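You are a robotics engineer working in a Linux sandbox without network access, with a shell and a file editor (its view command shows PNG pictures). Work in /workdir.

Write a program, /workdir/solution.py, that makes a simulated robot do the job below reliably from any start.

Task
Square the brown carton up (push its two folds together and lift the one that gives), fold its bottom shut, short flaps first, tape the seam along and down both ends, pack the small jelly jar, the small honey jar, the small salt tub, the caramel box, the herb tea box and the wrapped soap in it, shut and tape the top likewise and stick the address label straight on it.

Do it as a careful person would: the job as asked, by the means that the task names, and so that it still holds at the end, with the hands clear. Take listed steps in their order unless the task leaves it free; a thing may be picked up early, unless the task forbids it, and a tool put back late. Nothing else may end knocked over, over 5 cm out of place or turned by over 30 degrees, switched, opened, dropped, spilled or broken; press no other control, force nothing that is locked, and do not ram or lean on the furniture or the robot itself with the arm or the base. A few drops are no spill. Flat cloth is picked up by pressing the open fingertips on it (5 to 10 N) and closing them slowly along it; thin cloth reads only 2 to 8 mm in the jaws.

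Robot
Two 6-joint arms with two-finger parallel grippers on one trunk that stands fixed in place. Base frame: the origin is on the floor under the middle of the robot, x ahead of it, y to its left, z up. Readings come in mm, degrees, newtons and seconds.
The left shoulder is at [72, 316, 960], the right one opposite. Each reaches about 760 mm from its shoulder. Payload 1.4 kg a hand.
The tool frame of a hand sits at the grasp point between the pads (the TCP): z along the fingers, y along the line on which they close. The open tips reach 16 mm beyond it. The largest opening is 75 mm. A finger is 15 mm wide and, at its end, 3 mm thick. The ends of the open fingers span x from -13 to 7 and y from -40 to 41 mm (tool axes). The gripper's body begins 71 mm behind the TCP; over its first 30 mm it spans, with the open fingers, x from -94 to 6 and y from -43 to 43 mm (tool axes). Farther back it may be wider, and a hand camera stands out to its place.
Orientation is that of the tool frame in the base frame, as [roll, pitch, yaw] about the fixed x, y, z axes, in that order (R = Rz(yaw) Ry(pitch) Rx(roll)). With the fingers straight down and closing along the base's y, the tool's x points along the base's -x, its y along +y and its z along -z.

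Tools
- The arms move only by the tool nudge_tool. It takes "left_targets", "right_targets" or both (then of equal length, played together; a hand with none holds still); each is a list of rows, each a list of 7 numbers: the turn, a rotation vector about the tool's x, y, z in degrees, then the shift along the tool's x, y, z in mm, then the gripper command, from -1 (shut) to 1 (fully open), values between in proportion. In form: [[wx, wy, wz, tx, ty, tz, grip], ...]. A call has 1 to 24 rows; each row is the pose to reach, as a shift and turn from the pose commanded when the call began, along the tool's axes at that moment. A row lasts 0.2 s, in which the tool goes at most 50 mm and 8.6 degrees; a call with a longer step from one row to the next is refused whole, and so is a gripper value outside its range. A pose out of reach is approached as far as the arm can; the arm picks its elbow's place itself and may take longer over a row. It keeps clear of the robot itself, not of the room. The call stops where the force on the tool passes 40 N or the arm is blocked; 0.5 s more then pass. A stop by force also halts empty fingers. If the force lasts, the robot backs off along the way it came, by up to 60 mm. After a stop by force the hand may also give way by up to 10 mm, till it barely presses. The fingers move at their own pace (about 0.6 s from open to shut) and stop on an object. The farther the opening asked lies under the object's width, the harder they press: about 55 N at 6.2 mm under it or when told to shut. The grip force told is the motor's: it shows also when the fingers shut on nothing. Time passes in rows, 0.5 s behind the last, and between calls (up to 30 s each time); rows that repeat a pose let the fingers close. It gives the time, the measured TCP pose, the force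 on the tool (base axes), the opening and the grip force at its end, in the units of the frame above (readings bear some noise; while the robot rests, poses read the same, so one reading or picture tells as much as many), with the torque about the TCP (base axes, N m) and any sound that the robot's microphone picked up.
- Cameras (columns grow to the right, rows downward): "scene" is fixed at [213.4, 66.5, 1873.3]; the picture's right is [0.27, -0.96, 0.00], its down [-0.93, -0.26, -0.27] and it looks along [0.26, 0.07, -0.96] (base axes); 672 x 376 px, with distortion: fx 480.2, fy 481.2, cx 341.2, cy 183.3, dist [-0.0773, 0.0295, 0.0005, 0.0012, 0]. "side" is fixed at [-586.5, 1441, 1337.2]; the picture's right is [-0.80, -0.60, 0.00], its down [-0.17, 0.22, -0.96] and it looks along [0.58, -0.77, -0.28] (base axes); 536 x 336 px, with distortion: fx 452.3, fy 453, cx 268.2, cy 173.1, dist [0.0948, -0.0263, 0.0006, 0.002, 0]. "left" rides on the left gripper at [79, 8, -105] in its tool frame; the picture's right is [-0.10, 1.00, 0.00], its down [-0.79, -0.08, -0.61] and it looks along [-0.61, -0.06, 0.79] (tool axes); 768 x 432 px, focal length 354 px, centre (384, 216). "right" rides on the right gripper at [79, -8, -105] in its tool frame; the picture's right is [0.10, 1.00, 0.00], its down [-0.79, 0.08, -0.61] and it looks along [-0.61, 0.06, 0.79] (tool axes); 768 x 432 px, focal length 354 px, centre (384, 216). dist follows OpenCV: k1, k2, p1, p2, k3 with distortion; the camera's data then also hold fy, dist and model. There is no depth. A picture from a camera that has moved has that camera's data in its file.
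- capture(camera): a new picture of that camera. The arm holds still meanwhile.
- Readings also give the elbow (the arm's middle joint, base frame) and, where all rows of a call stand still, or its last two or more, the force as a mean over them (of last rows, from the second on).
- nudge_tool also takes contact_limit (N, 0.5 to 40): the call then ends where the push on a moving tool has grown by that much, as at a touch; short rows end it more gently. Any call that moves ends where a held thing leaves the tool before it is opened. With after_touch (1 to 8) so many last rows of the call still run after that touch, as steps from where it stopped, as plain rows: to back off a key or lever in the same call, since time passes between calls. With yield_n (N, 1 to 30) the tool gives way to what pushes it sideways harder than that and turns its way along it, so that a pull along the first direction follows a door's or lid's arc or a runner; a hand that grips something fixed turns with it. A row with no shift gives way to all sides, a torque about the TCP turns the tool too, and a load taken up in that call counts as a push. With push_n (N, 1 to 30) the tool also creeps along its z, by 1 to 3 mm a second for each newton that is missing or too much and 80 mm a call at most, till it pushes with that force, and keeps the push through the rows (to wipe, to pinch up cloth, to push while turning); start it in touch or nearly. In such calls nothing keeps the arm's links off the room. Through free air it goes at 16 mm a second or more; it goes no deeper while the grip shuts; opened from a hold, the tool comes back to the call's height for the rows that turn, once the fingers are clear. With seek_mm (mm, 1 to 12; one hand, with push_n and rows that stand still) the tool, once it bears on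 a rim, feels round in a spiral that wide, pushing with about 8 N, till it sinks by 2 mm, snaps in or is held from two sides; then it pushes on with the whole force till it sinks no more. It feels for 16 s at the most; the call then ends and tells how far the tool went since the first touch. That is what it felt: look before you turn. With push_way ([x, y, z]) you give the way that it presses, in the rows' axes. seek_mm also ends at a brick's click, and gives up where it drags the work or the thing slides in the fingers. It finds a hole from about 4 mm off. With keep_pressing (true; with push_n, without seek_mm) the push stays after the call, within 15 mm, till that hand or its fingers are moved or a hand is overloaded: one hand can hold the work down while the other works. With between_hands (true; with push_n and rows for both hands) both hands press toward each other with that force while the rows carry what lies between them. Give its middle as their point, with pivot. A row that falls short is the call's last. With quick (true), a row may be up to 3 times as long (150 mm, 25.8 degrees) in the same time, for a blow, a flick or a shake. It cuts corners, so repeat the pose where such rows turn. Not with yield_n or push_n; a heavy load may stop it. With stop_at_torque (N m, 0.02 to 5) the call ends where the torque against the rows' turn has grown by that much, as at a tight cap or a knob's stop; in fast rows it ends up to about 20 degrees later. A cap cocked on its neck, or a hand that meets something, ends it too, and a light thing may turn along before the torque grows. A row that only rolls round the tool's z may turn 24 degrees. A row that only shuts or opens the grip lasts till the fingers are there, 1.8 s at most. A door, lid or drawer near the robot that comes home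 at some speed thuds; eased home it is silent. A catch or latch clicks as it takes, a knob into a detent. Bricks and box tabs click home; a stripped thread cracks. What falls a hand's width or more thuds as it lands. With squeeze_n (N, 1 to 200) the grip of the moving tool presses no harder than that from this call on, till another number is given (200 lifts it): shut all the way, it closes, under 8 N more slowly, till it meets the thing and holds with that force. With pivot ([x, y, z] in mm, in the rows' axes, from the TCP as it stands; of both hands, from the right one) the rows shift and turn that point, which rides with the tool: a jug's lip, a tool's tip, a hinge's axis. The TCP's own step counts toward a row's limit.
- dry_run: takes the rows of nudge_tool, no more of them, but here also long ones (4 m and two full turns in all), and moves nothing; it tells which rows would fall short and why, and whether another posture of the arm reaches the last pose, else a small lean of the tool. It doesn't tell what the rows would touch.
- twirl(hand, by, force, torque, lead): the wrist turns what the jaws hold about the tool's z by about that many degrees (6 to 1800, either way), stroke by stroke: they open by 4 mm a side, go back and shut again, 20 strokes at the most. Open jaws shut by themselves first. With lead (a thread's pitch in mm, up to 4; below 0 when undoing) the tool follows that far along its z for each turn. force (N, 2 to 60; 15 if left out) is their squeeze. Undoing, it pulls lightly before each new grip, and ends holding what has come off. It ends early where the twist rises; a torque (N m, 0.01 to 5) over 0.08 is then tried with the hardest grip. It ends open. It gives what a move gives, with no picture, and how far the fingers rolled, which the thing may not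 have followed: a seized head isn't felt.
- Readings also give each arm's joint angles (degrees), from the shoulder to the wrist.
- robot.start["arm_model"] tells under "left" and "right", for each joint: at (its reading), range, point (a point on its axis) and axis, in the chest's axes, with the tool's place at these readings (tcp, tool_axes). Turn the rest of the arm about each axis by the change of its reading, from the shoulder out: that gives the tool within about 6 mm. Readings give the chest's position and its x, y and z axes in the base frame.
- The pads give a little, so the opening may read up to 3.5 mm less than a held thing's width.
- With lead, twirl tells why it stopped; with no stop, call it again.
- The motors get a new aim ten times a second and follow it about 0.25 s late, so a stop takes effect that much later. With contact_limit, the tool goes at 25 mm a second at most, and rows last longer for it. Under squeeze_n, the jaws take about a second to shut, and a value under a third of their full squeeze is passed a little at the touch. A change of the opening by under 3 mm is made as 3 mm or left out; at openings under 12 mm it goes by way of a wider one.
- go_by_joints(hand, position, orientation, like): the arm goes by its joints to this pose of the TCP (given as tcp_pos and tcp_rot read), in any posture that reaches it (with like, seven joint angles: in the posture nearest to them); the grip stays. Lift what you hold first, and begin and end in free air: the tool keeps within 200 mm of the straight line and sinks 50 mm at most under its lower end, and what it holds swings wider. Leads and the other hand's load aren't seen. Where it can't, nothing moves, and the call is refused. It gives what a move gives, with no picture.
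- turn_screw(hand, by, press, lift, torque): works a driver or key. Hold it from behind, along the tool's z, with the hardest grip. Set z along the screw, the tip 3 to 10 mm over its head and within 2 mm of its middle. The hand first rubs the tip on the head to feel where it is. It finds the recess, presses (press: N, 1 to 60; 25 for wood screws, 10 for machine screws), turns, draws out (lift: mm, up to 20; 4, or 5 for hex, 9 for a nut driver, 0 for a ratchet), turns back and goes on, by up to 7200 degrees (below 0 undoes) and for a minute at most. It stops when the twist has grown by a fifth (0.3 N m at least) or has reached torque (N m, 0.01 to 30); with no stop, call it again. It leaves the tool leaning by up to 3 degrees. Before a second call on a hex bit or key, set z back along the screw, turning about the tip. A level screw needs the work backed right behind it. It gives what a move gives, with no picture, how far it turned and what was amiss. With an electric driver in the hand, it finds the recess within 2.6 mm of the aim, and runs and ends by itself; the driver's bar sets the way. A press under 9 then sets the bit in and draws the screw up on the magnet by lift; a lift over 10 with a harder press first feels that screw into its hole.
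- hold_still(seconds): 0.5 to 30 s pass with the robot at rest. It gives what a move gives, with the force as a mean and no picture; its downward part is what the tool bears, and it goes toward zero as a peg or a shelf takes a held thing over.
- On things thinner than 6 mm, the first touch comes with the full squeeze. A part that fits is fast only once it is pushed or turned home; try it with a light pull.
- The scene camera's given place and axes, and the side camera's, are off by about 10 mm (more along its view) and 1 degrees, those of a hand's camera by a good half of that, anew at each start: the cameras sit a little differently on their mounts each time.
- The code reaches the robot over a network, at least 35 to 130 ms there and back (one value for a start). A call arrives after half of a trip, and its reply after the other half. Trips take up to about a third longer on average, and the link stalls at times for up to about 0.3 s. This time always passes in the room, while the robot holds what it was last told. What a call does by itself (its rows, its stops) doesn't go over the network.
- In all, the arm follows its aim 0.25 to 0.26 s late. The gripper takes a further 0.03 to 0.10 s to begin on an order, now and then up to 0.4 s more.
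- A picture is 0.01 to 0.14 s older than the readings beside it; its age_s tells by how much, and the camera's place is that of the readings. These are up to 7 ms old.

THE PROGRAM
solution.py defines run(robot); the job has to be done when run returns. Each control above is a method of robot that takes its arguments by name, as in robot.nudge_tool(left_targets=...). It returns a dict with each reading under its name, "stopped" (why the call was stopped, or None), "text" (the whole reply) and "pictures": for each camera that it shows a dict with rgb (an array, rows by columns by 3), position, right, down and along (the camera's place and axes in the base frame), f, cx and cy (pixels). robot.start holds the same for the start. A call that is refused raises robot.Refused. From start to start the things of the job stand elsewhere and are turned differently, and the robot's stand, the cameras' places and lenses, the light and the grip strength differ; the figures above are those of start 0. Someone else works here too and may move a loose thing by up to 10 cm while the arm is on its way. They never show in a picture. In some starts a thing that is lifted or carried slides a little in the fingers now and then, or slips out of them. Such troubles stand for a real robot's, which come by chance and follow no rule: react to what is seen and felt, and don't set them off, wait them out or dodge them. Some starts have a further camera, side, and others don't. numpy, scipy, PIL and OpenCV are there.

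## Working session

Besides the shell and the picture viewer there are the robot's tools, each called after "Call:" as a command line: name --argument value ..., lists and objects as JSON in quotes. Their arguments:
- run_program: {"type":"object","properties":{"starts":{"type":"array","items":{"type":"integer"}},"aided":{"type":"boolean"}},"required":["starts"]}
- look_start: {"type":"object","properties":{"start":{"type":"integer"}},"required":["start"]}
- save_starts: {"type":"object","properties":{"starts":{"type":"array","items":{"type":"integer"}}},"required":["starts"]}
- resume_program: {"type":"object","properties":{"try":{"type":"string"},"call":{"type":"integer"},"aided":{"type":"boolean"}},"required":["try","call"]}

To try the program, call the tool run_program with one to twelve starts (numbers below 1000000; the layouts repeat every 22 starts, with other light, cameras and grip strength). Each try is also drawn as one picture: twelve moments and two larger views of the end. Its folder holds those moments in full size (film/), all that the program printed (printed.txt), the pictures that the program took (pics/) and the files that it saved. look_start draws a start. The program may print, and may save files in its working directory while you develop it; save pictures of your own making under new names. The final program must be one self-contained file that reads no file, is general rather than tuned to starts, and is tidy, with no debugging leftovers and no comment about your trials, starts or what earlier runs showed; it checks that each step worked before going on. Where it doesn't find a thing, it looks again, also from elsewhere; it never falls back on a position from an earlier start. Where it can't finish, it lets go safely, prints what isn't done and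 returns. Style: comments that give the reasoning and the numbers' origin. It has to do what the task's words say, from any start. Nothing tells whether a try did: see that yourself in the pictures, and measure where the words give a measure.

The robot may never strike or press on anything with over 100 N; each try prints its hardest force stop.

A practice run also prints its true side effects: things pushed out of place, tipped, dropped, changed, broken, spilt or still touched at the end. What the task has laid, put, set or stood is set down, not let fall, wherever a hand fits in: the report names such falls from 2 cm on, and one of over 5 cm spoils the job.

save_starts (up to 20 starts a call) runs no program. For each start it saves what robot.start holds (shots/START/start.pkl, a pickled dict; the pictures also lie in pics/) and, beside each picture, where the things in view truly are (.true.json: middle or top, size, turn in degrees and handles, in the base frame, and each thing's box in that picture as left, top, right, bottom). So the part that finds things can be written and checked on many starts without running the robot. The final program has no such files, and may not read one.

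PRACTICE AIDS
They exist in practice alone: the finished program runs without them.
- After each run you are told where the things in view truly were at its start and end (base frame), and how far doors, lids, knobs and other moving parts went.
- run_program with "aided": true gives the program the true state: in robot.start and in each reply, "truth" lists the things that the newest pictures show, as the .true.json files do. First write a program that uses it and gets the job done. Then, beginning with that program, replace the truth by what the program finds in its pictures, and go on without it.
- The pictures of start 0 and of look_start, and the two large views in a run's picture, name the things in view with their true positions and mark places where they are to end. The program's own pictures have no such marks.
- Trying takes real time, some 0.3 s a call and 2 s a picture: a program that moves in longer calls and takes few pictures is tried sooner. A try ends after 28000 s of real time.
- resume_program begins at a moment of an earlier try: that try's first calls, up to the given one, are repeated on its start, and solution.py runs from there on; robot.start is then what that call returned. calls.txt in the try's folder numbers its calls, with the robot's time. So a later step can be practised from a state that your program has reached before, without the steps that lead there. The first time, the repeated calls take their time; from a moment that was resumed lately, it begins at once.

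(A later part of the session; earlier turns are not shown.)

Call:
run_program --starts '[0,1,2,3,4,5,6,7,8,9,10]' --aided true

```text
start 0: the program ran to its end; ended at 35 s after 32 calls; force stops 0; side effects: none; picture: runs/056_start0/film.png
truly, at the start (base frame, mm): brown carton middle [485.0, 175.0, 722.0], turned -90.0 degrees; small jelly jar middle [340.0, 425.0, 751.0], turned -107.0 degrees; brown carton inside top [440.0, 175.0, 798.0], turned -90.0 degrees; small honey jar middle [504.0, 555.0, 751.0], turned -140.0 degrees; small salt tub middle [410.0, 564.0, 750.0], turned 30.0 degrees; caramel box middle [331.0, -255.0, 750.0], turned 83.0 degrees; herb tea box middle [400.0, -237.0, 752.0], turned -87.0 degrees; wrapped soap middle [400.0, -404.0, 737.0], turned -46.0 degrees; address label middle [555.0, 435.0, 795.0], turned -90.0 degrees; brown carton back bottom flap middle [396.0, 25.0, 731.0], turned to 0.0 degrees (shut 90.0, open 0.0); brown carton back wall middle [485.0, 25.0, 731.0], turned to 178.0 degrees (shut 90.0, open 0.0); brown carton front bottom flap middle [396.0, 175.0, 722.0], turned to 0.0 degrees (shut 90.0, open 0.0); brown carton left bottom flap middle [400.0, 210.0, 728.0], turned to 0.0 degrees (shut 90.0, open 0.0); brown carton back top flap middle [574.0, 25.0, 731.0], turned to 0.0 degrees (shut 90.0, open 0.0); brown carton left wall middle [485.0, 210.0, 728.0], turned to 2.0 degrees (shut 90.0, open 0.0); brown carton front top flap middle [574.0, 175.0, 722.0], turned to 0.0 degrees (shut 90.0, open 0.0)
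truly, at the end (base frame, mm): brown carton middle [485.0, 175.0, 722.0], turned -90.0 degrees; small jelly jar middle [340.0, 425.0, 751.0], turned -107.0 degrees; brown carton inside top [440.0, 175.0, 798.0], turned -90.0 degrees; small honey jar middle [504.0, 555.0, 751.0], turned -140.0 degrees; small salt tub middle [410.0, 564.0, 750.0], turned 30.0 degrees; caramel box middle [331.0, -255.0, 750.0], turned 83.0 degrees; herb tea box middle [400.0, -237.0, 752.0], turned -87.0 degrees; wrapped soap middle [400.0, -404.0, 737.0], turned -46.0 degrees; address label middle [555.0, 435.0, 795.0], turned -90.0 degrees; brown carton left bottom flap middle [400.0, 210.0, 728.0], turned to 0.0 degrees (shut 90.0, open 0.0); brown carton front bottom flap middle [396.0, 175.0, 722.0], turned to 0.0 degrees (shut 90.0, open 0.0); brown carton left wall middle [485.0, 210.0, 728.0], turned to 2.0 degrees (shut 90.0, open 0.0); label feeder middle [581.0, 435.0, 757.0], turned -90.0 degrees; brown carton left top flap middle [570.0, 210.0, 728.0], turned to 0.0 degrees (shut 90.0, open 0.0); brown carton front top flap middle [574.0, 175.0, 722.0], turned to 0.0 degrees (shut 90.0, open 0.0); brown carton back bottom flap middle [396.0, 25.0, 731.0], turned to 0.0 degrees (shut 90.0, open 0.0)
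truly, parts that move: brown carton back bottom flap turns from 90 (shut) to 0 (open) degrees: 0 at the start, 0 to 0 on the way, 0 at the end; brown carton back wall turns from 90 (shut) to 0 (open) degrees: 178 at the start, 178 to 178 on the way, 178 at the end; brown carton front bottom flap turns from 90 (shut) to 0 (open) degrees: 0 at the start, 0 to 0 on the way, 0 at the end; brown carton left bottom flap turns from 90 (shut) to 0 (open) degrees: 0 at the start, 0 to 0 on the way, 0 at the end; brown carton back top flap turns from 90 (shut) to 0 (open) degrees: 0 at the start, 0 to 0 on the way, 0 at the end; brown carton left wall turns from 90 (shut) to 0 (open) degrees: 2 at the start, 2 to 2 on the way, 2 at the end; brown carton front top flap turns from 90 (shut) to 0 (open) degrees: 0 at the start, 0 to 0 on the way, 0 at the end; brown carton left top flap turns from 90 (shut) to 0 (open) degrees: 0 at the start, 0 to 0 on the way, 0 at the end
DONE 34

start 1: the program ran to its end; ended at 34 s after 32 calls; force stops 0; side effects: none; picture: runs/056_start1/film.png
truly, at the start (base frame, mm): brown carton middle [539.0, -40.0, 722.0], turned -100.0 degrees; small jelly jar middle [438.0, 242.0, 751.0], turned -137.0 degrees; brown carton inside top [495.0, -32.0, 798.0], turned -100.0 degrees; small honey jar middle [545.0, 364.0, 751.0], turned -42.0 degrees; small salt tub middle [525.0, 496.0, 750.0], turned 70.0 degrees; caramel box middle [377.0, -52.0, 750.0], turned -107.0 degrees; herb tea box middle [419.0, -373.0, 752.0], turned -89.0 degrees; wrapped soap middle [419.0, -461.0, 737.0], turned -116.0 degrees; address label middle [659.0, 353.0, 795.0], turned -99.0 degrees; brown carton back bottom flap middle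 [427.0, -173.0, 731.0], turned to 0.0 degrees (shut 90.0, open 0.0); brown carton right bottom flap middle [425.0, -208.0, 724.0], turned to -0.0 degrees (shut 90.0, open 0.0); brown carton front bottom flap middle [452.0, -25.0, 722.0], turned to 0.0 degrees (shut 90.0, open 0.0); brown carton left bottom flap middle [461.0, 9.0, 728.0], turned to 0.0 degrees (shut 90.0, open 0.0); brown carton back wall middle [514.0, -188.0, 731.0], turned to 178.0 degrees (shut 90.0, open 0.0); brown carton left wall middle [545.0, -5.0, 728.0], turned to 2.0 degrees (shut 90.0, open 0.0); brown carton back top flap middle [602.0, -203.0, 731.0], turned to 0.0 degrees (shut 90.0, open 0.0)
truly, at the end (base frame, mm): brown carton middle [539.0, -40.0, 722.0], turned -100.0 degrees; small jelly jar middle [438.0, 242.0, 751.0], turned -137.0 degrees; brown carton inside top [495.0, -32.0, 798.0], turned -100.0 degrees; small honey jar middle [545.0, 364.0, 751.0], turned -42.0 degrees; small salt tub middle [525.0, 496.0, 750.0], turned 70.0 degrees; caramel box middle [377.0, -52.0, 750.0], turned -107.0 degrees; herb tea box middle [419.0, -373.0, 752.0], turned -89.0 degrees; wrapped soap middle [419.0, -461.0, 737.0], turned -116.0 degrees; address label middle [659.0, 353.0, 795.0], turned -99.0 degrees; brown carton right bottom flap middle [425.0, -208.0, 724.0], turned to -0.0 degrees (shut 90.0, open 0.0); brown carton back bottom flap middle [427.0, -173.0, 731.0], turned to 0.0 degrees (shut 90.0, open 0.0); brown carton right wall middle [508.0, -223.0, 724.0], turned to 2.0 degrees (shut 90.0, open 0.0); brown carton back wall middle [514.0, -188.0, 731.0], turned to 178.0 degrees (shut 90.0, open 0.0); label feeder middle [685.0, 349.0, 757.0], turned -99.0 degrees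; brown carton left bottom flap middle [461.0, 9.0, 728.0], turned to 0.0 degrees (shut 90.0, open 0.0)
truly, parts that move: brown carton back bottom flap turns from 90 (shut) to 0 (open) degrees: 0 at the start, 0 to 0 on the way, 0 at the end; brown carton right bottom flap turns from 90 (shut) to 0 (open) degrees: -0 at the start, -0 to -0 on the way, -0 at the end; brown carton front bottom flap turns from 90 (shut) to 0 (open) degrees: 0 at the start, 0 to 0 on the way, 0 at the end; brown carton left bottom flap turns from 90 (shut) to 0 (open) degrees: 0 at the start, 0 to 0 on the way, 0 at the end; brown carton back wall turns from 90 (shut) to 0 (open) degrees: 178 at the start, 178 to 178 on the way, 178 at the end; brown carton left wall turns from 90 (shut) to 0 (open) degrees: 2 at the start, 2 to 2 on the way, 2 at the end; brown carton back top flap turns from 90 (shut) to 0 (open) degrees: 0 at the start, 0 to 0 on the way, 0 at the end; brown carton right wall turns from 90 (shut) to 0 (open) degrees: 2 at the start, 2 to 2 on the way, 2 at the end
DONE 34

start 2: the program ran to its end; ended at 33 s after 32 calls; force stops 0; side effects: none; picture: runs/056_start2/film.png
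truly, at the start (base frame, mm): brown carton middle [505.0, 40.0, 722.0], turned -76.0 degrees; small jelly jar middle [498.0, 254.0, 751.0], turned -110.0 degrees; brown carton inside top [462.0, 29.0, 798.0], turned -76.0 degrees; small honey jar middle [542.0, 456.0, 751.0], turned -111.0 degrees; small salt tub middle [417.0, 254.0, 750.0], turned -90.0 degrees; caramel box middle [398.0, -213.0, 750.0], turned 176.0 degrees; herb tea box middle [437.0, -357.0, 752.0], turned 25.0 degrees; wrapped soap middle [412.0, -453.0, 737.0], turned -157.0 degrees; address label middle [698.0, 325.0, 795.0], turned -122.0 degrees; brown carton back bottom flap middle [456.0, -127.0, 731.0], turned to 0.0 degrees (shut 90.0, open 0.0); brown carton front bottom flap middle [419.0, 18.0, 722.0], turned to 0.0 degrees (shut 90.0, open 0.0); brown carton left bottom flap middle [414.0, 53.0, 728.0], turned to 0.0 degrees (shut 90.0, open 0.0); brown carton left wall middle [496.0, 74.0, 728.0], turned to 2.0 degrees (shut 90.0, open 0.0); brown carton back wall middle [542.0, -105.0, 731.0], turned to 178.0 degrees (shut 90.0, open 0.0); brown carton left top flap middle [578.0, 96.0, 728.0], turned to 0.0 degrees (shut 90.0, open 0.0); brown carton front top flap middle [591.0, 63.0, 722.0], turned to 0.0 degrees (shut 90.0, open 0.0)
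truly, at the end (base frame, mm): brown carton middle [505.0, 40.0, 722.0], turned -76.0 degrees; small jelly jar middle [498.0, 254.0, 751.0], turned -110.0 degrees; brown carton inside top [462.0, 29.0, 798.0], turned -76.0 degrees; small honey jar middle [542.0, 456.0, 751.0], turned -111.0 degrees; small salt tub middle [417.0, 254.0, 750.0], turned -90.0 degrees; caramel box middle [398.0, -213.0, 750.0], turned 176.0 degrees; herb tea box middle [437.0, -357.0, 752.0], turned 25.0 degrees; wrapped soap middle [412.0, -453.0, 737.0], turned -157.0 degrees; address label middle [698.0, 325.0, 795.0], turned -122.0 degrees; brown carton right bottom flap middle [469.0, -160.0, 724.0], turned to -0.0 degrees (shut 90.0, open 0.0); brown carton back bottom flap middle [456.0, -127.0, 731.0], turned to 0.0 degrees (shut 90.0, open 0.0); brown carton left bottom flap middle [414.0, 53.0, 728.0], turned to 0.0 degrees (shut 90.0, open 0.0); brown carton left wall middle [496.0, 74.0, 728.0], turned to 2.0 degrees (shut 90.0, open 0.0); brown carton front bottom flap middle [419.0, 18.0, 722.0], turned to 0.0 degrees (shut 90.0, open 0.0); brown carton left top flap middle [578.0, 96.0, 728.0], turned to 0.0 degrees (shut 90.0, open 0.0)
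truly, parts that move: brown carton back bottom flap turns from 90 (shut) to 0 (open) degrees: 0 at the start, 0 to 0 on the way, 0 at the end; brown carton front bottom flap turns from 90 (shut) to 0 (open) degrees: 0 at the start, 0 to 0 on the way, 0 at the end; brown carton left bottom flap turns from 90 (shut) to 0 (open) degrees: 0 at the start, 0 to 0 on the way, 0 at the end; brown carton left wall turns from 90 (shut) to 0 (open) degrees: 2 at the start, 2 to 2 on the way, 2 at the end; brown carton back wall turns from 90 (shut) to 0 (open) degrees: 178 at the start, 178 to 178 on the way, 178 at the end; brown carton left top flap turns from 90 (shut) to 0 (open) degrees: 0 at the start, 0 to 0 on the way, 0 at the end; brown carton front top flap turns from 90 (shut) to 0 (open) degrees: 0 at the start, 0 to 0 on the way, 0 at the end; brown carton right bottom flap turns from 90 (shut) to 0 (open) degrees: -0 at the start, -0 to -0 on the way, -0 at the end
DONE 32

start 3: the program ran to its end; ended at 36 s after 32 calls; force stops 0; side effects: none; picture: runs/056_start3/film.png
truly, at the start (base frame, mm): brown carton middle [364.0, 57.0, 722.0], turned -78.0 degrees; small jelly jar middle [370.0, 397.0, 751.0], turned -86.0 degrees; brown carton inside top [320.0, 47.0, 798.0], turned -78.0 degrees; small honey jar middle [318.0, 269.0, 751.0], turned -157.0 degrees; small salt tub middle [610.0, 220.0, 750.0], turned 178.0 degrees; caramel box middle [320.0, -263.0, 750.0], turned -111.0 degrees; herb tea box middle [301.0, -369.0, 752.0], turned -13.0 degrees; wrapped soap middle [303.0, -492.0, 737.0], turned 139.0 degrees; address label middle [504.0, 385.0, 795.0], turned -78.0 degrees; brown carton back bottom flap middle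 [309.0, -109.0, 731.0], turned to 0.0 degrees (shut 90.0, open 0.0); brown carton back wall middle [396.0, -90.0, 731.0], turned to 178.0 degrees (shut 90.0, open 0.0); brown carton left wall middle [356.0, 91.0, 728.0], turned to 2.0 degrees (shut 90.0, open 0.0); brown carton left top flap middle [439.0, 109.0, 728.0], turned to 0.0 degrees (shut 90.0, open 0.0); brown carton left bottom flap middle [273.0, 73.0, 728.0], turned to 0.0 degrees (shut 90.0, open 0.0); brown carton front top flap middle [451.0, 76.0, 722.0], turned to 0.0 degrees (shut 90.0, open 0.0); brown carton front bottom flap middle [277.0, 38.0, 722.0], turned to 0.0 degrees (shut 90.0, open 0.0)
truly, at the end (base frame, mm): brown carton middle [364.0, 57.0, 722.0], turned -78.0 degrees; small jelly jar middle [370.0, 397.0, 751.0], turned -86.0 degrees; brown carton inside top [320.0, 47.0, 798.0], turned -78.0 degrees; small honey jar middle [318.0, 269.0, 751.0], turned -157.0 degrees; small salt tub middle [610.0, 220.0, 750.0], turned 178.0 degrees; caramel box middle [320.0, -263.0, 750.0], turned -111.0 degrees; herb tea box middle [301.0, -369.0, 752.0], turned -13.0 degrees; wrapped soap middle [303.0, -492.0, 737.0], turned 139.0 degrees; address label middle [504.0, 385.0, 795.0], turned -78.0 degrees; label feeder middle [529.0, 391.0, 757.0], turned -78.0 degrees; brown carton right bottom flap middle [321.0, -142.0, 724.0], turned to -0.0 degrees (shut 90.0, open 0.0); brown carton back bottom flap middle [309.0, -109.0, 731.0], turned to 0.0 degrees (shut 90.0, open 0.0); brown carton left wall middle [356.0, 91.0, 728.0], turned to 2.0 degrees (shut 90.0, open 0.0); brown carton left top flap middle [439.0, 109.0, 728.0], turned to 0.0 degrees (shut 90.0, open 0.0); brown carton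 left bottom flap middle [273.0, 73.0, 728.0], turned to 0.0 degrees (shut 90.0, open 0.0); brown carton right wall middle [404.0, -124.0, 724.0], turned to 2.0 degrees (shut 90.0, open 0.0)
truly, parts that move: brown carton back bottom flap turns from 90 (shut) to 0 (open) degrees: 0 at the start, 0 to 0 on the way, 0 at the end; brown carton back wall turns from 90 (shut) to 0 (open) degrees: 178 at the start, 178 to 178 on the way, 178 at the end; brown carton left wall turns from 90 (shut) to 0 (open) degrees: 2 at the start, 2 to 2 on the way, 2 at the end; brown carton left top flap turns from 90 (shut) to 0 (open) degrees: 0 at the start, 0 to 0 on the way, 0 at the end; brown carton left bottom flap turns from 90 (shut) to 0 (open) degrees: 0 at the start, 0 to 0 on the way, 0 at the end; brown carton front top flap turns from 90 (shut) to 0 (open) degrees: 0 at the start, 0 to 0 on the way, 0 at the end; brown carton front bottom flap turns from 90 (shut) to 0 (open) degrees: 0 at the start, 0 to 0 on the way, 0 at the end; brown carton right bottom flap turns from 90 (shut) to 0 (open) degrees: -0 at the start, -0 to -0 on the way, -0 at the end
DONE 36

start 4: the program ran to its end; ended at 33 s after 32 calls; force stops 0; side effects: none; picture: runs/056_start4/film.png
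truly, at the start (base frame, mm): brown carton middle [474.0, 34.0, 722.0], turned -113.0 degrees; small jelly jar middle [358.0, 284.0, 751.0], turned -172.0 degrees; brown carton inside top [433.0, 52.0, 798.0], turned -113.0 degrees; small honey jar middle [567.0, 372.0, 751.0], turned -87.0 degrees; small salt tub middle [332.0, 403.0, 750.0], turned 77.0 degrees; caramel box middle [315.0, -237.0, 750.0], turned -46.0 degrees; herb tea box middle [315.0, -417.0, 752.0], turned 110.0 degrees; wrapped soap middle [310.0, -554.0, 737.0], turned -158.0 degrees; address label middle [563.0, 261.0, 795.0], turned -111.0 degrees; brown carton back bottom flap middle [333.0, -69.0, 731.0], turned to 0.0 degrees (shut 90.0, open 0.0); brown carton right bottom flap middle [323.0, -103.0, 724.0], turned to -0.0 degrees (shut 90.0, open 0.0); brown carton back wall middle [415.0, -104.0, 731.0], turned to 178.0 degrees (shut 90.0, open 0.0); brown carton left bottom flap middle [409.0, 100.0, 728.0], turned to 0.0 degrees (shut 90.0, open 0.0); brown carton front bottom flap middle [392.0, 69.0, 722.0], turned to 0.0 degrees (shut 90.0, open 0.0); brown carton back top flap middle [496.0, -139.0, 731.0], turned to 0.0 degrees (shut 90.0, open 0.0); brown carton left wall middle [487.0, 66.0, 728.0], turned to 2.0 degrees (shut 90.0, open 0.0)
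truly, at the end (base frame, mm): brown carton middle [474.0, 34.0, 722.0], turned -113.0 degrees; small jelly jar middle [358.0, 284.0, 751.0], turned -172.0 degrees; brown carton inside top [433.0, 52.0, 798.0], turned -113.0 degrees; small honey jar middle [567.0, 372.0, 751.0], turned -87.0 degrees; small salt tub middle [332.0, 403.0, 750.0], turned 77.0 degrees; caramel box middle [315.0, -237.0, 750.0], turned -46.0 degrees; herb tea box middle [315.0, -417.0, 752.0], turned 110.0 degrees; wrapped soap middle [310.0, -554.0, 737.0], turned -158.0 degrees; address label middle [563.0, 261.0, 795.0], turned -111.0 degrees; brown carton right bottom flap middle [323.0, -103.0, 724.0], turned to -0.0 degrees (shut 90.0, open 0.0); brown carton left bottom flap middle [409.0, 100.0, 728.0], turned to 0.0 degrees (shut 90.0, open 0.0); brown carton right wall middle [401.0, -136.0, 724.0], turned to 2.0 degrees (shut 90.0, open 0.0); label feeder middle [588.0, 252.0, 757.0], turned -111.0 degrees; brown carton back bottom flap middle [333.0, -69.0, 731.0], turned to 0.0 degrees (shut 90.0, open 0.0); brown carton back wall middle [415.0, -104.0, 731.0], turned to 178.0 degrees (shut 90.0, open 0.0); brown carton front bottom flap middle [392.0, 69.0, 722.0], turned to 0.0 degrees (shut 90.0, open 0.0)
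truly, parts that move: brown carton back bottom flap turns from 90 (shut) to 0 (open) degrees: 0 at the start, 0 to 0 on the way, 0 at the end; brown carton right bottom flap turns from 90 (shut) to 0 (open) degrees: -0 at the start, -0 to -0 on the way, -0 at the end; brown carton back wall turns from 90 (shut) to 0 (open) degrees: 178 at the start, 178 to 178 on the way, 178 at the end; brown carton left bottom flap turns from 90 (shut) to 0 (open) degrees: 0 at the start, 0 to 0 on the way, 0 at the end; brown carton front bottom flap turns from 90 (shut) to 0 (open) degrees: 0 at the start, 0 to 0 on the way, 0 at the end; brown carton back top flap turns from 90 (shut) to 0 (open) degrees: 0 at the start, 0 to 0 on the way, 0 at the end; brown carton left wall turns from 90 (shut) to 0 (open) degrees: 2 at the start, 2 to 2 on the way, 2 at the end; brown carton right wall turns from 90 (shut) to 0 (open) degrees: 2 at the start, 2 to 2 on the way, 2 at the end
DONE 33

start 5: the program ran to its end; ended at 41 s after 32 calls; force stops 0; side effects: none; picture: runs/056_start5/film.png
truly, at the start (base frame, mm): brown carton middle [375.0, 41.0, 722.0], turned -71.0 degrees; small jelly jar middle [425.0, 487.0, 751.0], turned -49.0 degrees; brown carton inside top [333.0, 26.0, 798.0], turned -71.0 degrees; small honey jar middle [332.0, 524.0, 751.0], turned 158.0 degrees; small salt tub middle [342.0, 341.0, 750.0], turned 165.0 degrees; caramel box middle [320.0, -279.0, 750.0], turned 98.0 degrees; herb tea box middle [358.0, -371.0, 752.0], turned -66.0 degrees; wrapped soap middle [341.0, -502.0, 737.0], turned -157.0 degrees; address label middle [467.0, 282.0, 795.0], turned -115.0 degrees; brown carton back bottom flap middle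 [340.0, -130.0, 731.0], turned to 0.0 degrees (shut 90.0, open 0.0); brown carton front bottom flap middle [291.0, 12.0, 722.0], turned to 0.0 degrees (shut 90.0, open 0.0); brown carton left bottom flap middle [283.0, 46.0, 728.0], turned to 0.0 degrees (shut 90.0, open 0.0); brown carton back wall middle [424.0, -101.0, 731.0], turned to 178.0 degrees (shut 90.0, open 0.0); brown carton left wall middle [364.0, 74.0, 728.0], turned to 2.0 degrees (shut 90.0, open 0.0); label feeder middle [491.0, 270.0, 757.0], turned -115.0 degrees; brown carton back top flap middle [508.0, -72.0, 731.0], turned to 0.0 degrees (shut 90.0, open 0.0)
truly, at the end (base frame, mm): brown carton middle [375.0, 41.0, 722.0], turned -71.0 degrees; small jelly jar middle [425.0, 487.0, 751.0], turned -49.0 degrees; brown carton inside top [333.0, 26.0, 798.0], turned -71.0 degrees; small honey jar middle [332.0, 524.0, 751.0], turned 158.0 degrees; small salt tub middle [342.0, 341.0, 750.0], turned 165.0 degrees; caramel box middle [320.0, -279.0, 750.0], turned 98.0 degrees; herb tea box middle [358.0, -371.0, 752.0], turned -66.0 degrees; wrapped soap middle [341.0, -502.0, 737.0], turned -157.0 degrees; address label middle [467.0, 282.0, 795.0], turned -115.0 degrees; label feeder middle [491.0, 270.0, 757.0], turned -115.0 degrees; brown carton right bottom flap middle [356.0, -162.0, 724.0], turned to -0.0 degrees (shut 90.0, open 0.0); brown carton back bottom flap middle [340.0, -130.0, 731.0], turned to 0.0 degrees (shut 90.0, open 0.0); brown carton left wall middle [364.0, 74.0, 728.0], turned to 2.0 degrees (shut 90.0, open 0.0); brown carton left top flap middle [444.0, 102.0, 728.0], turned to 0.0 degrees (shut 90.0, open 0.0); brown carton back wall middle [424.0, -101.0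, 731.0], turned to 178.0 degrees (shut 90.0, open 0.0); brown carton left bottom flap middle [283.0, 46.0, 728.0], turned to 0.0 degrees (shut 90.0, open 0.0)
truly, parts that move: brown carton back bottom flap turns from 90 (shut) to 0 (open) degrees: 0 at the start, 0 to 0 on the way, 0 at the end; brown carton front bottom flap turns from 90 (shut) to 0 (open) degrees: 0 at the start, 0 to 0 on the way, 0 at the end; brown carton left bottom flap turns from 90 (shut) to 0 (open) degrees: 0 at the start, 0 to 0 on the way, 0 at the end; brown carton back wall turns from 90 (shut) to 0 (open) degrees: 178 at the start, 178 to 178 on the way, 178 at the end; brown carton left wall turns from 90 (shut) to 0 (open) degrees: 2 at the start, 2 to 2 on the way, 2 at the end; brown carton back top flap turns from 90 (shut) to 0 (open) degrees: 0 at the start, 0 to 0 on the way, 0 at the end; brown carton left top flap turns from 90 (shut) to 0 (open) degrees: 0 at the start, 0 to 0 on the way, 0 at the end; brown carton right bottom flap turns from 90 (shut) to 0 (open) degrees: -0 at the start, -0 to -0 on the way, -0 at the end
DONE 41

start 6: the program did not end by itself; ended at 33 s after 32 calls; force stops 0; side effects: none; picture: runs/056_start6/film.png
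truly, at the start (base frame, mm): brown carton middle [421.0, 178.0, 722.0], turned -93.0 degrees; small jelly jar middle [363.0, 373.0, 751.0], turned -87.0 degrees; brown carton inside top [377.0, 181.0, 798.0], turned -93.0 degrees; small honey jar middle [444.0, 340.0, 751.0], turned -15.0 degrees; small salt tub middle [410.0, 467.0, 750.0], turned 110.0 degrees; caramel box middle [422.0, -165.0, 750.0], turned 171.0 degrees; herb tea box middle [364.0, -297.0, 752.0], turned -58.0 degrees; wrapped soap middle [390.0, -438.0, 737.0], turned 161.0 degrees; address label middle [622.0, 353.0, 795.0], turned -63.0 degrees; brown carton left bottom flap middle [338.0, 218.0, 728.0], turned to 0.0 degrees (shut 90.0, open 0.0); brown carton left wall middle [423.0, 214.0, 728.0], turned to 2.0 degrees (shut 90.0, open 0.0); brown carton front bottom flap middle [332.0, 183.0, 722.0], turned to 0.0 degrees (shut 90.0, open 0.0); brown carton left top flap middle [508.0, 209.0, 728.0], turned to 0.0 degrees (shut 90.0, open 0.0); brown carton front top flap middle [510.0, 174.0, 722.0], turned to 0.0 degrees (shut 90.0, open 0.0); red tape gun middle [632.0, -326.0, 749.0], turned 33.0 degrees; brown carton back bottom flap middle [325.0, 33.0, 731.0], turned to 0.0 degrees (shut 90.0, open 0.0)
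truly, at the end (base frame, mm): brown carton middle [421.0, 178.0, 722.0], turned -93.0 degrees; small jelly jar middle [363.0, 373.0, 751.0], turned -87.0 degrees; brown carton inside top [377.0, 181.0, 798.0], turned -93.0 degrees; small honey jar middle [444.0, 340.0, 751.0], turned -15.0 degrees; small salt tub middle [410.0, 467.0, 750.0], turned 110.0 degrees; caramel box middle [422.0, -165.0, 750.0], turned 171.0 degrees; herb tea box middle [364.0, -297.0, 752.0], turned -58.0 degrees; wrapped soap middle [390.0, -438.0, 737.0], turned 161.0 degrees; address label middle [622.0, 353.0, 795.0], turned -63.0 degrees; brown carton left bottom flap middle [338.0, 218.0, 728.0], turned to 0.0 degrees (shut 90.0, open 0.0); brown carton left wall middle [423.0, 214.0, 728.0], turned to 2.0 degrees (shut 90.0, open 0.0); brown carton front bottom flap middle [332.0, 183.0, 722.0], turned to 0.0 degrees (shut 90.0, open 0.0); brown carton left top flap middle [508.0, 209.0, 728.0], turned to 0.0 degrees (shut 90.0, open 0.0); brown carton front top flap middle [510.0, 174.0, 722.0], turned to 0.0 degrees (shut 90.0, open 0.0); brown carton back bottom flap middle [325.0, 33.0, 731.0], turned to 0.0 degrees (shut 90.0, open 0.0); label feeder middle [645.0, 365.0, 757.0], turned -63.0 degrees
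truly, parts that move: brown carton left bottom flap turns from 90 (shut) to 0 (open) degrees: 0 at the start, 0 to 0 on the way, 0 at the end; brown carton left wall turns from 90 (shut) to 0 (open) degrees: 2 at the start, 2 to 2 on the way, 2 at the end; brown carton front bottom flap turns from 90 (shut) to 0 (open) degrees: 0 at the start, 0 to 0 on the way, 0 at the end; brown carton left top flap turns from 90 (shut) to 0 (open) degrees: 0 at the start, 0 to 0 on the way, 0 at the end; brown carton front top flap turns from 90 (shut) to 0 (open) degrees: 0 at the start, 0 to 0 on the way, 0 at the end; brown carton back bottom flap turns from 90 (shut) to 0 (open) degrees: 0 at the start, 0 to 0 on the way, 0 at the end; brown carton back wall turns from 90 (shut) to 0 (open) degrees: 178 at the start, 178 to 178 on the way, 178 at the end; brown carton right bottom flap turns from 90 (shut) to 0 (open) degrees: -0 at the start, -0 to -0 on the way, -0 at the end

start 7: the program ran to its end; ended at 32 s after 32 calls; force stops 0; side effects: none; picture: runs/056_start7/film.png
truly, at the start (base frame, mm): brown carton middle [544.0, 194.0, 722.0], turned -102.0 degrees; small jelly jar middle [590.0, 434.0, 751.0], turned 161.0 degrees; brown carton inside top [500.0, 203.0, 798.0], turned -102.0 degrees; small honey jar middle [643.0, 581.0, 751.0], turned 26.0 degrees; small salt tub middle [486.0, 562.0, 750.0], turned 170.0 degrees; caramel box middle [494.0, -109.0, 750.0], turned 178.0 degrees; herb tea box middle [486.0, -194.0, 752.0], turned -64.0 degrees; wrapped soap middle [491.0, -340.0, 737.0], turned 48.0 degrees; address label middle [747.0, 434.0, 795.0], turned -96.0 degrees; brown carton left bottom flap middle [468.0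, 245.0, 728.0], turned to 0.0 degrees (shut 90.0, open 0.0); brown carton front bottom flap middle [457.0, 212.0, 722.0], turned to 0.0 degrees (shut 90.0, open 0.0); brown carton left wall middle [551.0, 228.0, 728.0], turned to 2.0 degrees (shut 90.0, open 0.0); brown carton back bottom flap middle [427.0, 65.0, 731.0], turned to 0.0 degrees (shut 90.0, open 0.0); brown carton right bottom flap middle [423.0, 30.0, 724.0], turned to -0.0 degrees (shut 90.0, open 0.0); brown carton back wall middle [514.0, 47.0, 731.0], turned to 178.0 degrees (shut 90.0, open 0.0); red tape gun middle [700.0, -235.0, 749.0], turned 46.0 degrees
truly, at the end (base frame, mm): brown carton middle [544.0, 194.0, 722.0], turned -102.0 degrees; small jelly jar middle [590.0, 434.0, 751.0], turned 161.0 degrees; brown carton inside top [500.0, 203.0, 798.0], turned -102.0 degrees; small honey jar middle [643.0, 581.0, 751.0], turned 26.0 degrees; small salt tub middle [486.0, 562.0, 750.0], turned 170.0 degrees; caramel box middle [494.0, -109.0, 750.0], turned 178.0 degrees; herb tea box middle [486.0, -194.0, 752.0], turned -64.0 degrees; wrapped soap middle [491.0, -340.0, 737.0], turned 48.0 degrees; address label middle [747.0, 434.0, 795.0], turned -96.0 degrees; brown carton left bottom flap middle [468.0, 245.0, 728.0], turned to 0.0 degrees (shut 90.0, open 0.0); brown carton front bottom flap middle [457.0, 212.0, 722.0], turned to 0.0 degrees (shut 90.0, open 0.0); brown carton left wall middle [551.0, 228.0, 728.0], turned to 2.0 degrees (shut 90.0, open 0.0); brown carton back bottom flap middle [427.0, 65.0, 731.0], turned to 0.0 degrees (shut 90.0, open 0.0); brown carton right bottom flap middle [423.0, 30.0, 724.0], turned to -0.0 degrees (shut 90.0, open 0.0); brown carton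 left top flap middle [634.0, 211.0, 728.0], turned to 0.0 degrees (shut 90.0, open 0.0); brown carton back wall middle [514.0, 47.0, 731.0], turned to 178.0 degrees (shut 90.0, open 0.0)
truly, parts that move: brown carton left bottom flap turns from 90 (shut) to 0 (open) degrees: 0 at the start, 0 to 0 on the way, 0 at the end; brown carton front bottom flap turns from 90 (shut) to 0 (open) degrees: 0 at the start, 0 to 0 on the way, 0 at the end; brown carton left wall turns from 90 (shut) to 0 (open) degrees: 2 at the start, 2 to 2 on the way, 2 at the end; brown carton back bottom flap turns from 90 (shut) to 0 (open) degrees: 0 at the start, 0 to 0 on the way, 0 at the end; brown carton right bottom flap turns from 90 (shut) to 0 (open) degrees: -0 at the start, -0 to -0 on the way, -0 at the end; brown carton back wall turns from 90 (shut) to 0 (open) degrees: 178 at the start, 178 to 178 on the way, 178 at the end; brown carton right wall turns from 90 (shut) to 0 (open) degrees: 2 at the start, 2 to 2 on the way, 2 at the end; brown carton left top flap turns from 90 (shut) to 0 (open) degrees: 0 at the start, 0 to 0 on the way, 0 at the end
DONE 32

start 8: the program ran to its end; ended at 41 s after 32 calls; force stops 0; side effects: none; picture: runs/056_start8/film.png
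truly, at the start (base frame, mm): brown carton middle [430.0, 125.0, 722.0], turned -61.0 degrees; small jelly jar middle [352.0, 292.0, 751.0], turned 175.0 degrees; brown carton inside top [390.0, 104.0, 798.0], turned -61.0 degrees; small honey jar middle [559.0, 305.0, 751.0], turned 135.0 degrees; small salt tub middle [415.0, 390.0, 750.0], turned -33.0 degrees; caramel box middle [382.0, -146.0, 750.0], turned 130.0 degrees; herb tea box middle [357.0, -278.0, 752.0], turned 31.0 degrees; wrapped soap middle [398.0, -442.0, 737.0], turned 177.0 degrees; address label middle [578.0, 424.0, 795.0], turned -72.0 degrees; brown carton front bottom flap middle [352.0, 83.0, 722.0], turned to 0.0 degrees (shut 90.0, open 0.0); brown carton back bottom flap middle [423.0, -49.0, 731.0], turned to 0.0 degrees (shut 90.0, open 0.0); brown carton left bottom flap middle [338.0, 115.0, 728.0], turned to 0.0 degrees (shut 90.0, open 0.0); brown carton left wall middle [413.0, 156.0, 728.0], turned to 2.0 degrees (shut 90.0, open 0.0); brown carton back wall middle [501.0, -6.0, 731.0], turned to 178.0 degrees (shut 90.0, open 0.0); brown carton left top flap middle [487.0, 197.0, 728.0], turned to 0.0 degrees (shut 90.0, open 0.0); brown carton front top flap middle [507.0, 168.0, 722.0], turned to 0.0 degrees (shut 90.0, open 0.0)
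truly, at the end (base frame, mm): brown carton middle [430.0, 125.0, 722.0], turned -61.0 degrees; small jelly jar middle [352.0, 292.0, 751.0], turned 175.0 degrees; brown carton inside top [390.0, 104.0, 798.0], turned -61.0 degrees; small honey jar middle [559.0, 305.0, 751.0], turned 135.0 degrees; small salt tub middle [415.0, 390.0, 750.0], turned -33.0 degrees; caramel box middle [382.0, -146.0, 750.0], turned 130.0 degrees; herb tea box middle [357.0, -278.0, 752.0], turned 31.0 degrees; wrapped soap middle [398.0, -442.0, 737.0], turned 177.0 degrees; address label middle [578.0, 424.0, 795.0], turned -72.0 degrees; brown carton left wall middle [413.0, 156.0, 728.0], turned to 2.0 degrees (shut 90.0, open 0.0); brown carton left top flap middle [487.0, 197.0, 728.0], turned to 0.0 degrees (shut 90.0, open 0.0); brown carton left bottom flap middle [338.0, 115.0, 728.0], turned to 0.0 degrees (shut 90.0, open 0.0); brown carton front top flap middle [507.0, 168.0, 722.0], turned to 0.0 degrees (shut 90.0, open 0.0); brown carton front bottom flap middle [352.0, 83.0, 722.0], turned to 0.0 degrees (shut 90.0, open 0.0); label feeder middle [603.0, 432.0, 757.0], turned -72.0 degrees; brown carton right bottom flap middle [444.0, -78.0, 724.0], turned to -0.0 degrees (shut 90.0, open 0.0)
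truly, parts that move: brown carton front bottom flap turns from 90 (shut) to 0 (open) degrees: 0 at the start, 0 to 0 on the way, 0 at the end; brown carton back bottom flap turns from 90 (shut) to 0 (open) degrees: 0 at the start, 0 to 0 on the way, 0 at the end; brown carton left bottom flap turns from 90 (shut) to 0 (open) degrees: 0 at the start, 0 to 0 on the way, 0 at the end; brown carton left wall turns from 90 (shut) to 0 (open) degrees: 2 at the start, 2 to 2 on the way, 2 at the end; brown carton back wall turns from 90 (shut) to 0 (open) degrees: 178 at the start, 178 to 178 on the way, 178 at the end; brown carton left top flap turns from 90 (shut) to 0 (open) degrees: 0 at the start, 0 to 0 on the way, 0 at the end; brown carton front top flap turns from 90 (shut) to 0 (open) degrees: 0 at the start, 0 to 0 on the way, 0 at the end; brown carton right bottom flap turns from 90 (shut) to 0 (open) degrees: -0 at the start, -0 to -0 on the way, -0 at the end
DONE 41

start 9: the program ran to its end; ended at 35 s after 32 calls; force stops 0; side effects: none; picture: runs/056_start9/film.png
truly, at the start (base frame, mm): brown carton middle [477.0, 170.0, 722.0], turned -54.0 degrees; small jelly jar middle [419.0, 429.0, 751.0], turned -41.0 degrees; brown carton inside top [441.0, 144.0, 798.0], turned -54.0 degrees; small honey jar middle [410.0, 520.0, 751.0], turned 40.0 degrees; small salt tub middle [551.0, 598.0, 750.0], turned -99.0 degrees; caramel box middle [364.0, 2.0, 750.0], turned -71.0 degrees; herb tea box middle [366.0, -135.0, 752.0], turned -157.0 degrees; wrapped soap middle [386.0, -399.0, 737.0], turned -124.0 degrees; address label middle [563.0, 470.0, 795.0], turned -73.0 degrees; brown carton front bottom flap middle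 [405.0, 119.0, 722.0], turned to 0.0 degrees (shut 90.0, open 0.0); brown carton left bottom flap middle [388.0, 149.0, 728.0], turned to 0.0 degrees (shut 90.0, open 0.0); brown carton back bottom flap middle [493.0, -3.0, 731.0], turned to 0.0 degrees (shut 90.0, open 0.0); brown carton right bottom flap middle [516.0, -29.0, 724.0], turned to -0.0 degrees (shut 90.0, open 0.0); brown carton left wall middle [457.0, 199.0, 728.0], turned to 2.0 degrees (shut 90.0, open 0.0); brown carton back wall middle [565.0, 49.0, 731.0], turned to 178.0 degrees (shut 90.0, open 0.0); brown carton left top flap middle [526.0, 249.0, 728.0], turned to 0.0 degrees (shut 90.0, open 0.0)
truly, at the end (base frame, mm): brown carton middle [477.0, 170.0, 722.0], turned -54.0 degrees; small jelly jar middle [419.0, 429.0, 751.0], turned -41.0 degrees; brown carton inside top [441.0, 144.0, 798.0], turned -54.0 degrees; small honey jar middle [410.0, 520.0, 751.0], turned 40.0 degrees; small salt tub middle [551.0, 598.0, 750.0], turned -99.0 degrees; caramel box middle [364.0, 2.0, 750.0], turned -71.0 degrees; herb tea box middle [366.0, -135.0, 752.0], turned -157.0 degrees; wrapped soap middle [386.0, -399.0, 737.0], turned -124.0 degrees; address label middle [563.0, 470.0, 795.0], turned -73.0 degrees; brown carton left wall middle [457.0, 199.0, 728.0], turned to 2.0 degrees (shut 90.0, open 0.0); brown carton left bottom flap middle [388.0, 149.0, 728.0], turned to 0.0 degrees (shut 90.0, open 0.0); brown carton left top flap middle [526.0, 249.0, 728.0], turned to 0.0 degrees (shut 90.0, open 0.0); brown carton front bottom flap middle [405.0, 119.0, 722.0], turned to 0.0 degrees (shut 90.0, open 0.0); brown carton front top flap middle [549.0, 222.0, 722.0], turned to 0.0 degrees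 (shut 90.0, open 0.0); label feeder middle [588.0, 478.0, 757.0], turned -73.0 degrees
truly, parts that move: brown carton front bottom flap turns from 90 (shut) to 0 (open) degrees: 0 at the start, 0 to 0 on the way, 0 at the end; brown carton left bottom flap turns from 90 (shut) to 0 (open) degrees: 0 at the start, 0 to 0 on the way, 0 at the end; brown carton back bottom flap turns from 90 (shut) to 0 (open) degrees: 0 at the start, 0 to 0 on the way, 0 at the end; brown carton right bottom flap turns from 90 (shut) to 0 (open) degrees: -0 at the start, -0 to -0 on the way, -0 at the end; brown carton left wall turns from 90 (shut) to 0 (open) degrees: 2 at the start, 2 to 2 on the way, 2 at the end; brown carton back wall turns from 90 (shut) to 0 (open) degrees: 178 at the start, 178 to 178 on the way, 178 at the end; brown carton left top flap turns from 90 (shut) to 0 (open) degrees: 0 at the start, 0 to 0 on the way, 0 at the end; brown carton front top flap turns from 90 (shut) to 0 (open) degrees: 0 at the start, 0 to 0 on the way, 0 at the end
DONE 34

start 10: the program ran to its end; ended at 35 s after 32 calls; force stops 0; side effects: none; picture: runs/056_start10/film.png
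truly, at the start (base frame, mm): small jelly jar middle [508.0, 632.0, 751.0], turned -177.0 degrees; brown carton inside top [440.0, 225.0, 798.0], turned -90.0 degrees; small honey jar middle [442.0, 427.0, 751.0], turned -118.0 degrees; small salt tub middle [437.0, 659.0, 750.0], turned 89.0 degrees; caramel box middle [340.0, -223.0, 750.0], turned -92.0 degrees; herb tea box middle [360.0, -93.0, 752.0], turned -134.0 degrees; wrapped soap middle [357.0, -330.0, 737.0], turned -131.0 degrees; address label middle [555.0, 485.0, 795.0], turned -90.0 degrees; brown carton back bottom flap middle [396.0, 75.0, 731.0], turned to 0.0 degrees (shut 90.0, open 0.0); brown carton right bottom flap middle [400.0, 40.0, 724.0], turned to -0.0 degrees (shut 90.0, open 0.0); brown carton back wall middle [485.0, 75.0, 731.0], turned to 178.0 degrees (shut 90.0, open 0.0); brown carton front bottom flap middle [396.0, 225.0, 722.0], turned to 0.0 degrees (shut 90.0, open 0.0); brown carton left bottom flap middle [400.0, 260.0, 728.0], turned to 0.0 degrees (shut 90.0, open 0.0); brown carton back top flap middle [574.0, 75.0, 731.0], turned to 0.0 degrees (shut 90.0, open 0.0); brown carton left wall middle [485.0, 260.0, 728.0], turned to 2.0 degrees (shut 90.0, open 0.0); red tape gun middle [599.0, -191.0, 749.0], turned 45.0 degrees
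truly, at the end (base frame, mm): small jelly jar middle [508.0, 632.0, 751.0], turned -177.0 degrees; brown carton inside top [440.0, 225.0, 798.0], turned -90.0 degrees; small honey jar middle [442.0, 427.0, 751.0], turned -118.0 degrees; small salt tub middle [437.0, 659.0, 750.0], turned 89.0 degrees; caramel box middle [340.0, -223.0, 750.0], turned -92.0 degrees; herb tea box middle [360.0, -93.0, 752.0], turned -134.0 degrees; wrapped soap middle [357.0, -330.0, 737.0], turned -131.0 degrees; address label middle [555.0, 485.0, 795.0], turned -90.0 degrees; brown carton left bottom flap middle [400.0, 260.0, 728.0], turned to 0.0 degrees (shut 90.0, open 0.0); brown carton front bottom flap middle [396.0, 225.0, 722.0], turned to 0.0 degrees (shut 90.0, open 0.0); brown carton left wall middle [485.0, 260.0, 728.0], turned to 2.0 degrees (shut 90.0, open 0.0); brown carton left top flap middle [570.0, 260.0, 728.0], turned to 0.0 degrees (shut 90.0, open 0.0); label feeder middle [581.0, 485.0, 757.0], turned -90.0 degrees; brown carton back bottom flap middle [396.0, 75.0, 731.0], turned to 0.0 degrees (shut 90.0, open 0.0); brown carton front top flap middle [574.0, 225.0, 722.0], turned to 0.0 degrees (shut 90.0, open 0.0); brown carton back wall middle [485.0, 75.0, 731.0], turned to 178.0 degrees (shut 90.0, open 0.0)
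truly, parts that move: brown carton back bottom flap turns from 90 (shut) to 0 (open) degrees: 0 at the start, 0 to 0 on the way, 0 at the end; brown carton right bottom flap turns from 90 (shut) to 0 (open) degrees: -0 at the start, -0 to -0 on the way, -0 at the end; brown carton back wall turns from 90 (shut) to 0 (open) degrees: 178 at the start, 178 to 178 on the way, 178 at the end; brown carton front bottom flap turns from 90 (shut) to 0 (open) degrees: 0 at the start, 0 to 0 on the way, 0 at the end; brown carton left bottom flap turns from 90 (shut) to 0 (open) degrees: 0 at the start, 0 to 0 on the way, 0 at the end; brown carton back top flap turns from 90 (shut) to 0 (open) degrees: 0 at the start, 0 to 0 on the way, 0 at the end; brown carton left wall turns from 90 (shut) to 0 (open) degrees: 2 at the start, 2 to 2 on the way, 2 at the end; brown carton left top flap turns from 90 (shut) to 0 (open) degrees: 0 at the start, 0 to 0 on the way, 0 at the end
DONE 35
```

```bash
cd /workdir; ls runs | tail -12; cat runs/056_start0/log.txt
```

```text
055_start9
056_start0
056_start1
056_start10
056_start2
056_start3
056_start4
056_start5
056_start6
056_start7
056_start8
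056_start9
CKPT survey call 0 t 0
#1 t3 look_round<s_survey | l [244 327 973] e[ 0 -3 -1] f[-0.4 -0.1  0.2] g75 | r [ 244 -333  974] e[-1 -3 -1] f[-0.3  0.5  0.2] g75
#5 t5 look_round<s_survey | l [310 501 975] e[-2 -1  1] f[-0.4  0.  -0.1] g75 | r [ 313 -351  957] e[ 2  0 -1] f[-0.3 -0.3  0.9] g75
#8 t7 look_round<s_survey | l [423 484 965] e[-2  1  1] f[ 0.6 -0.5 -0.8] g75 | r [ 406 -321  943] e[ 2 -2 -1] f[0.4 0.3 0.4] g75
#11 t10 look_round<s_survey | l [354 281 922] e[ 1  3 -1] f[ 0.1 -1.8 -1.4] g75 | r [361 -20 900] e[3 1 0] f[ 0.1  1.1 -0.1] g75
#14 t14 look_round<s_survey | l [348 291 939] e[0 0 1] f[ 0.4 -0.1 -0. ] g75 | r [338 -44 906] e[0 0 0] f[-0.2 -0.   1.9] g75
#17 t17 look_round<s_survey | l [348 291 939] e[-1 -1  1] f[ 0.3 -0.1  0.1] g75 | r [498 -34 935] e[-2  1 -4] f[ 1.6  0.5 -0.7] g75
#19 t20 look_round<s_survey | l [303 302 970] e[0 0 1] f[-2.9 -0.8  3.9] g75 | r [ 350 -292  939] e[2 0 0] f[-3.7  0.   3. ] g75
#22 t23 look_round<s_survey | l [335  46 906] e[-2  2  0] f[-0.2 -0.1  1.5] g75 | r [ 350 -292  939] e[1 0 0] f[-3.7 -0.1  3.1] g75
#24 t27 look_round<s_survey | l [499  34 935] e[-1  0 -3] f[ 1.1 -0.3 -0.7] g75 | r [ 301 -302  970] e[-1  0  0] f[-2.2  0.6  3.2] g75
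#27 t31 look_round<s_survey | l [357  20 897] e[-1 -1 -3] f[-1.8  4.1  3.9] g75 | r [ 352 -279  923] e[0 0 0] f[ 0.2 -0.7  1.8] g75
#30 t34 look_round<s_survey | l [310 353 959] e[-1  2  0] f[-0.   0.2  0.6] g75 | r [ 244 -330  974] e[0 0 0] f[-0.4 -0.3 -0.3] g75
    flat carton [486.  98. -90.] err [ 0.8 -2.5 -0.1] 0.98 2596
    instruction board [750. 100.   0.] err None 0.0 0
    tape gun [ 543. -321.   46.] err [-1.7 -2.   0.8] 0.81 854
    label [558. 432.  -0.] err [ 2.7 -3.5 -0.1] 0.96 305
    herb tea box [ 401. -239.    5.] err [ 0.9 -1.6  2.5] 0.66 265
    jelly jar [343. 422.   6.] err [ 2.6 -2.8  0. ] 0.87 164
    salt tub [413. 562.   1.] err [ 2.6 -2.4  0. ] 0.84 167
    caramel box [ 331. -256.   83.] err [ 0.1 -1.  -0.4] 0.84 243
    honey jar [507. 552.  -7.] err [ 3.3 -3.3  0. ] 0.9 139
    soap [ 401. -404.  134.] err [ 0.9 -0.2  0.1] 0.99 179
fence -550.0 [-2.4 -0.1 14.6  0.7  0.6  0.3]
CKPT end call 32 t 34
```

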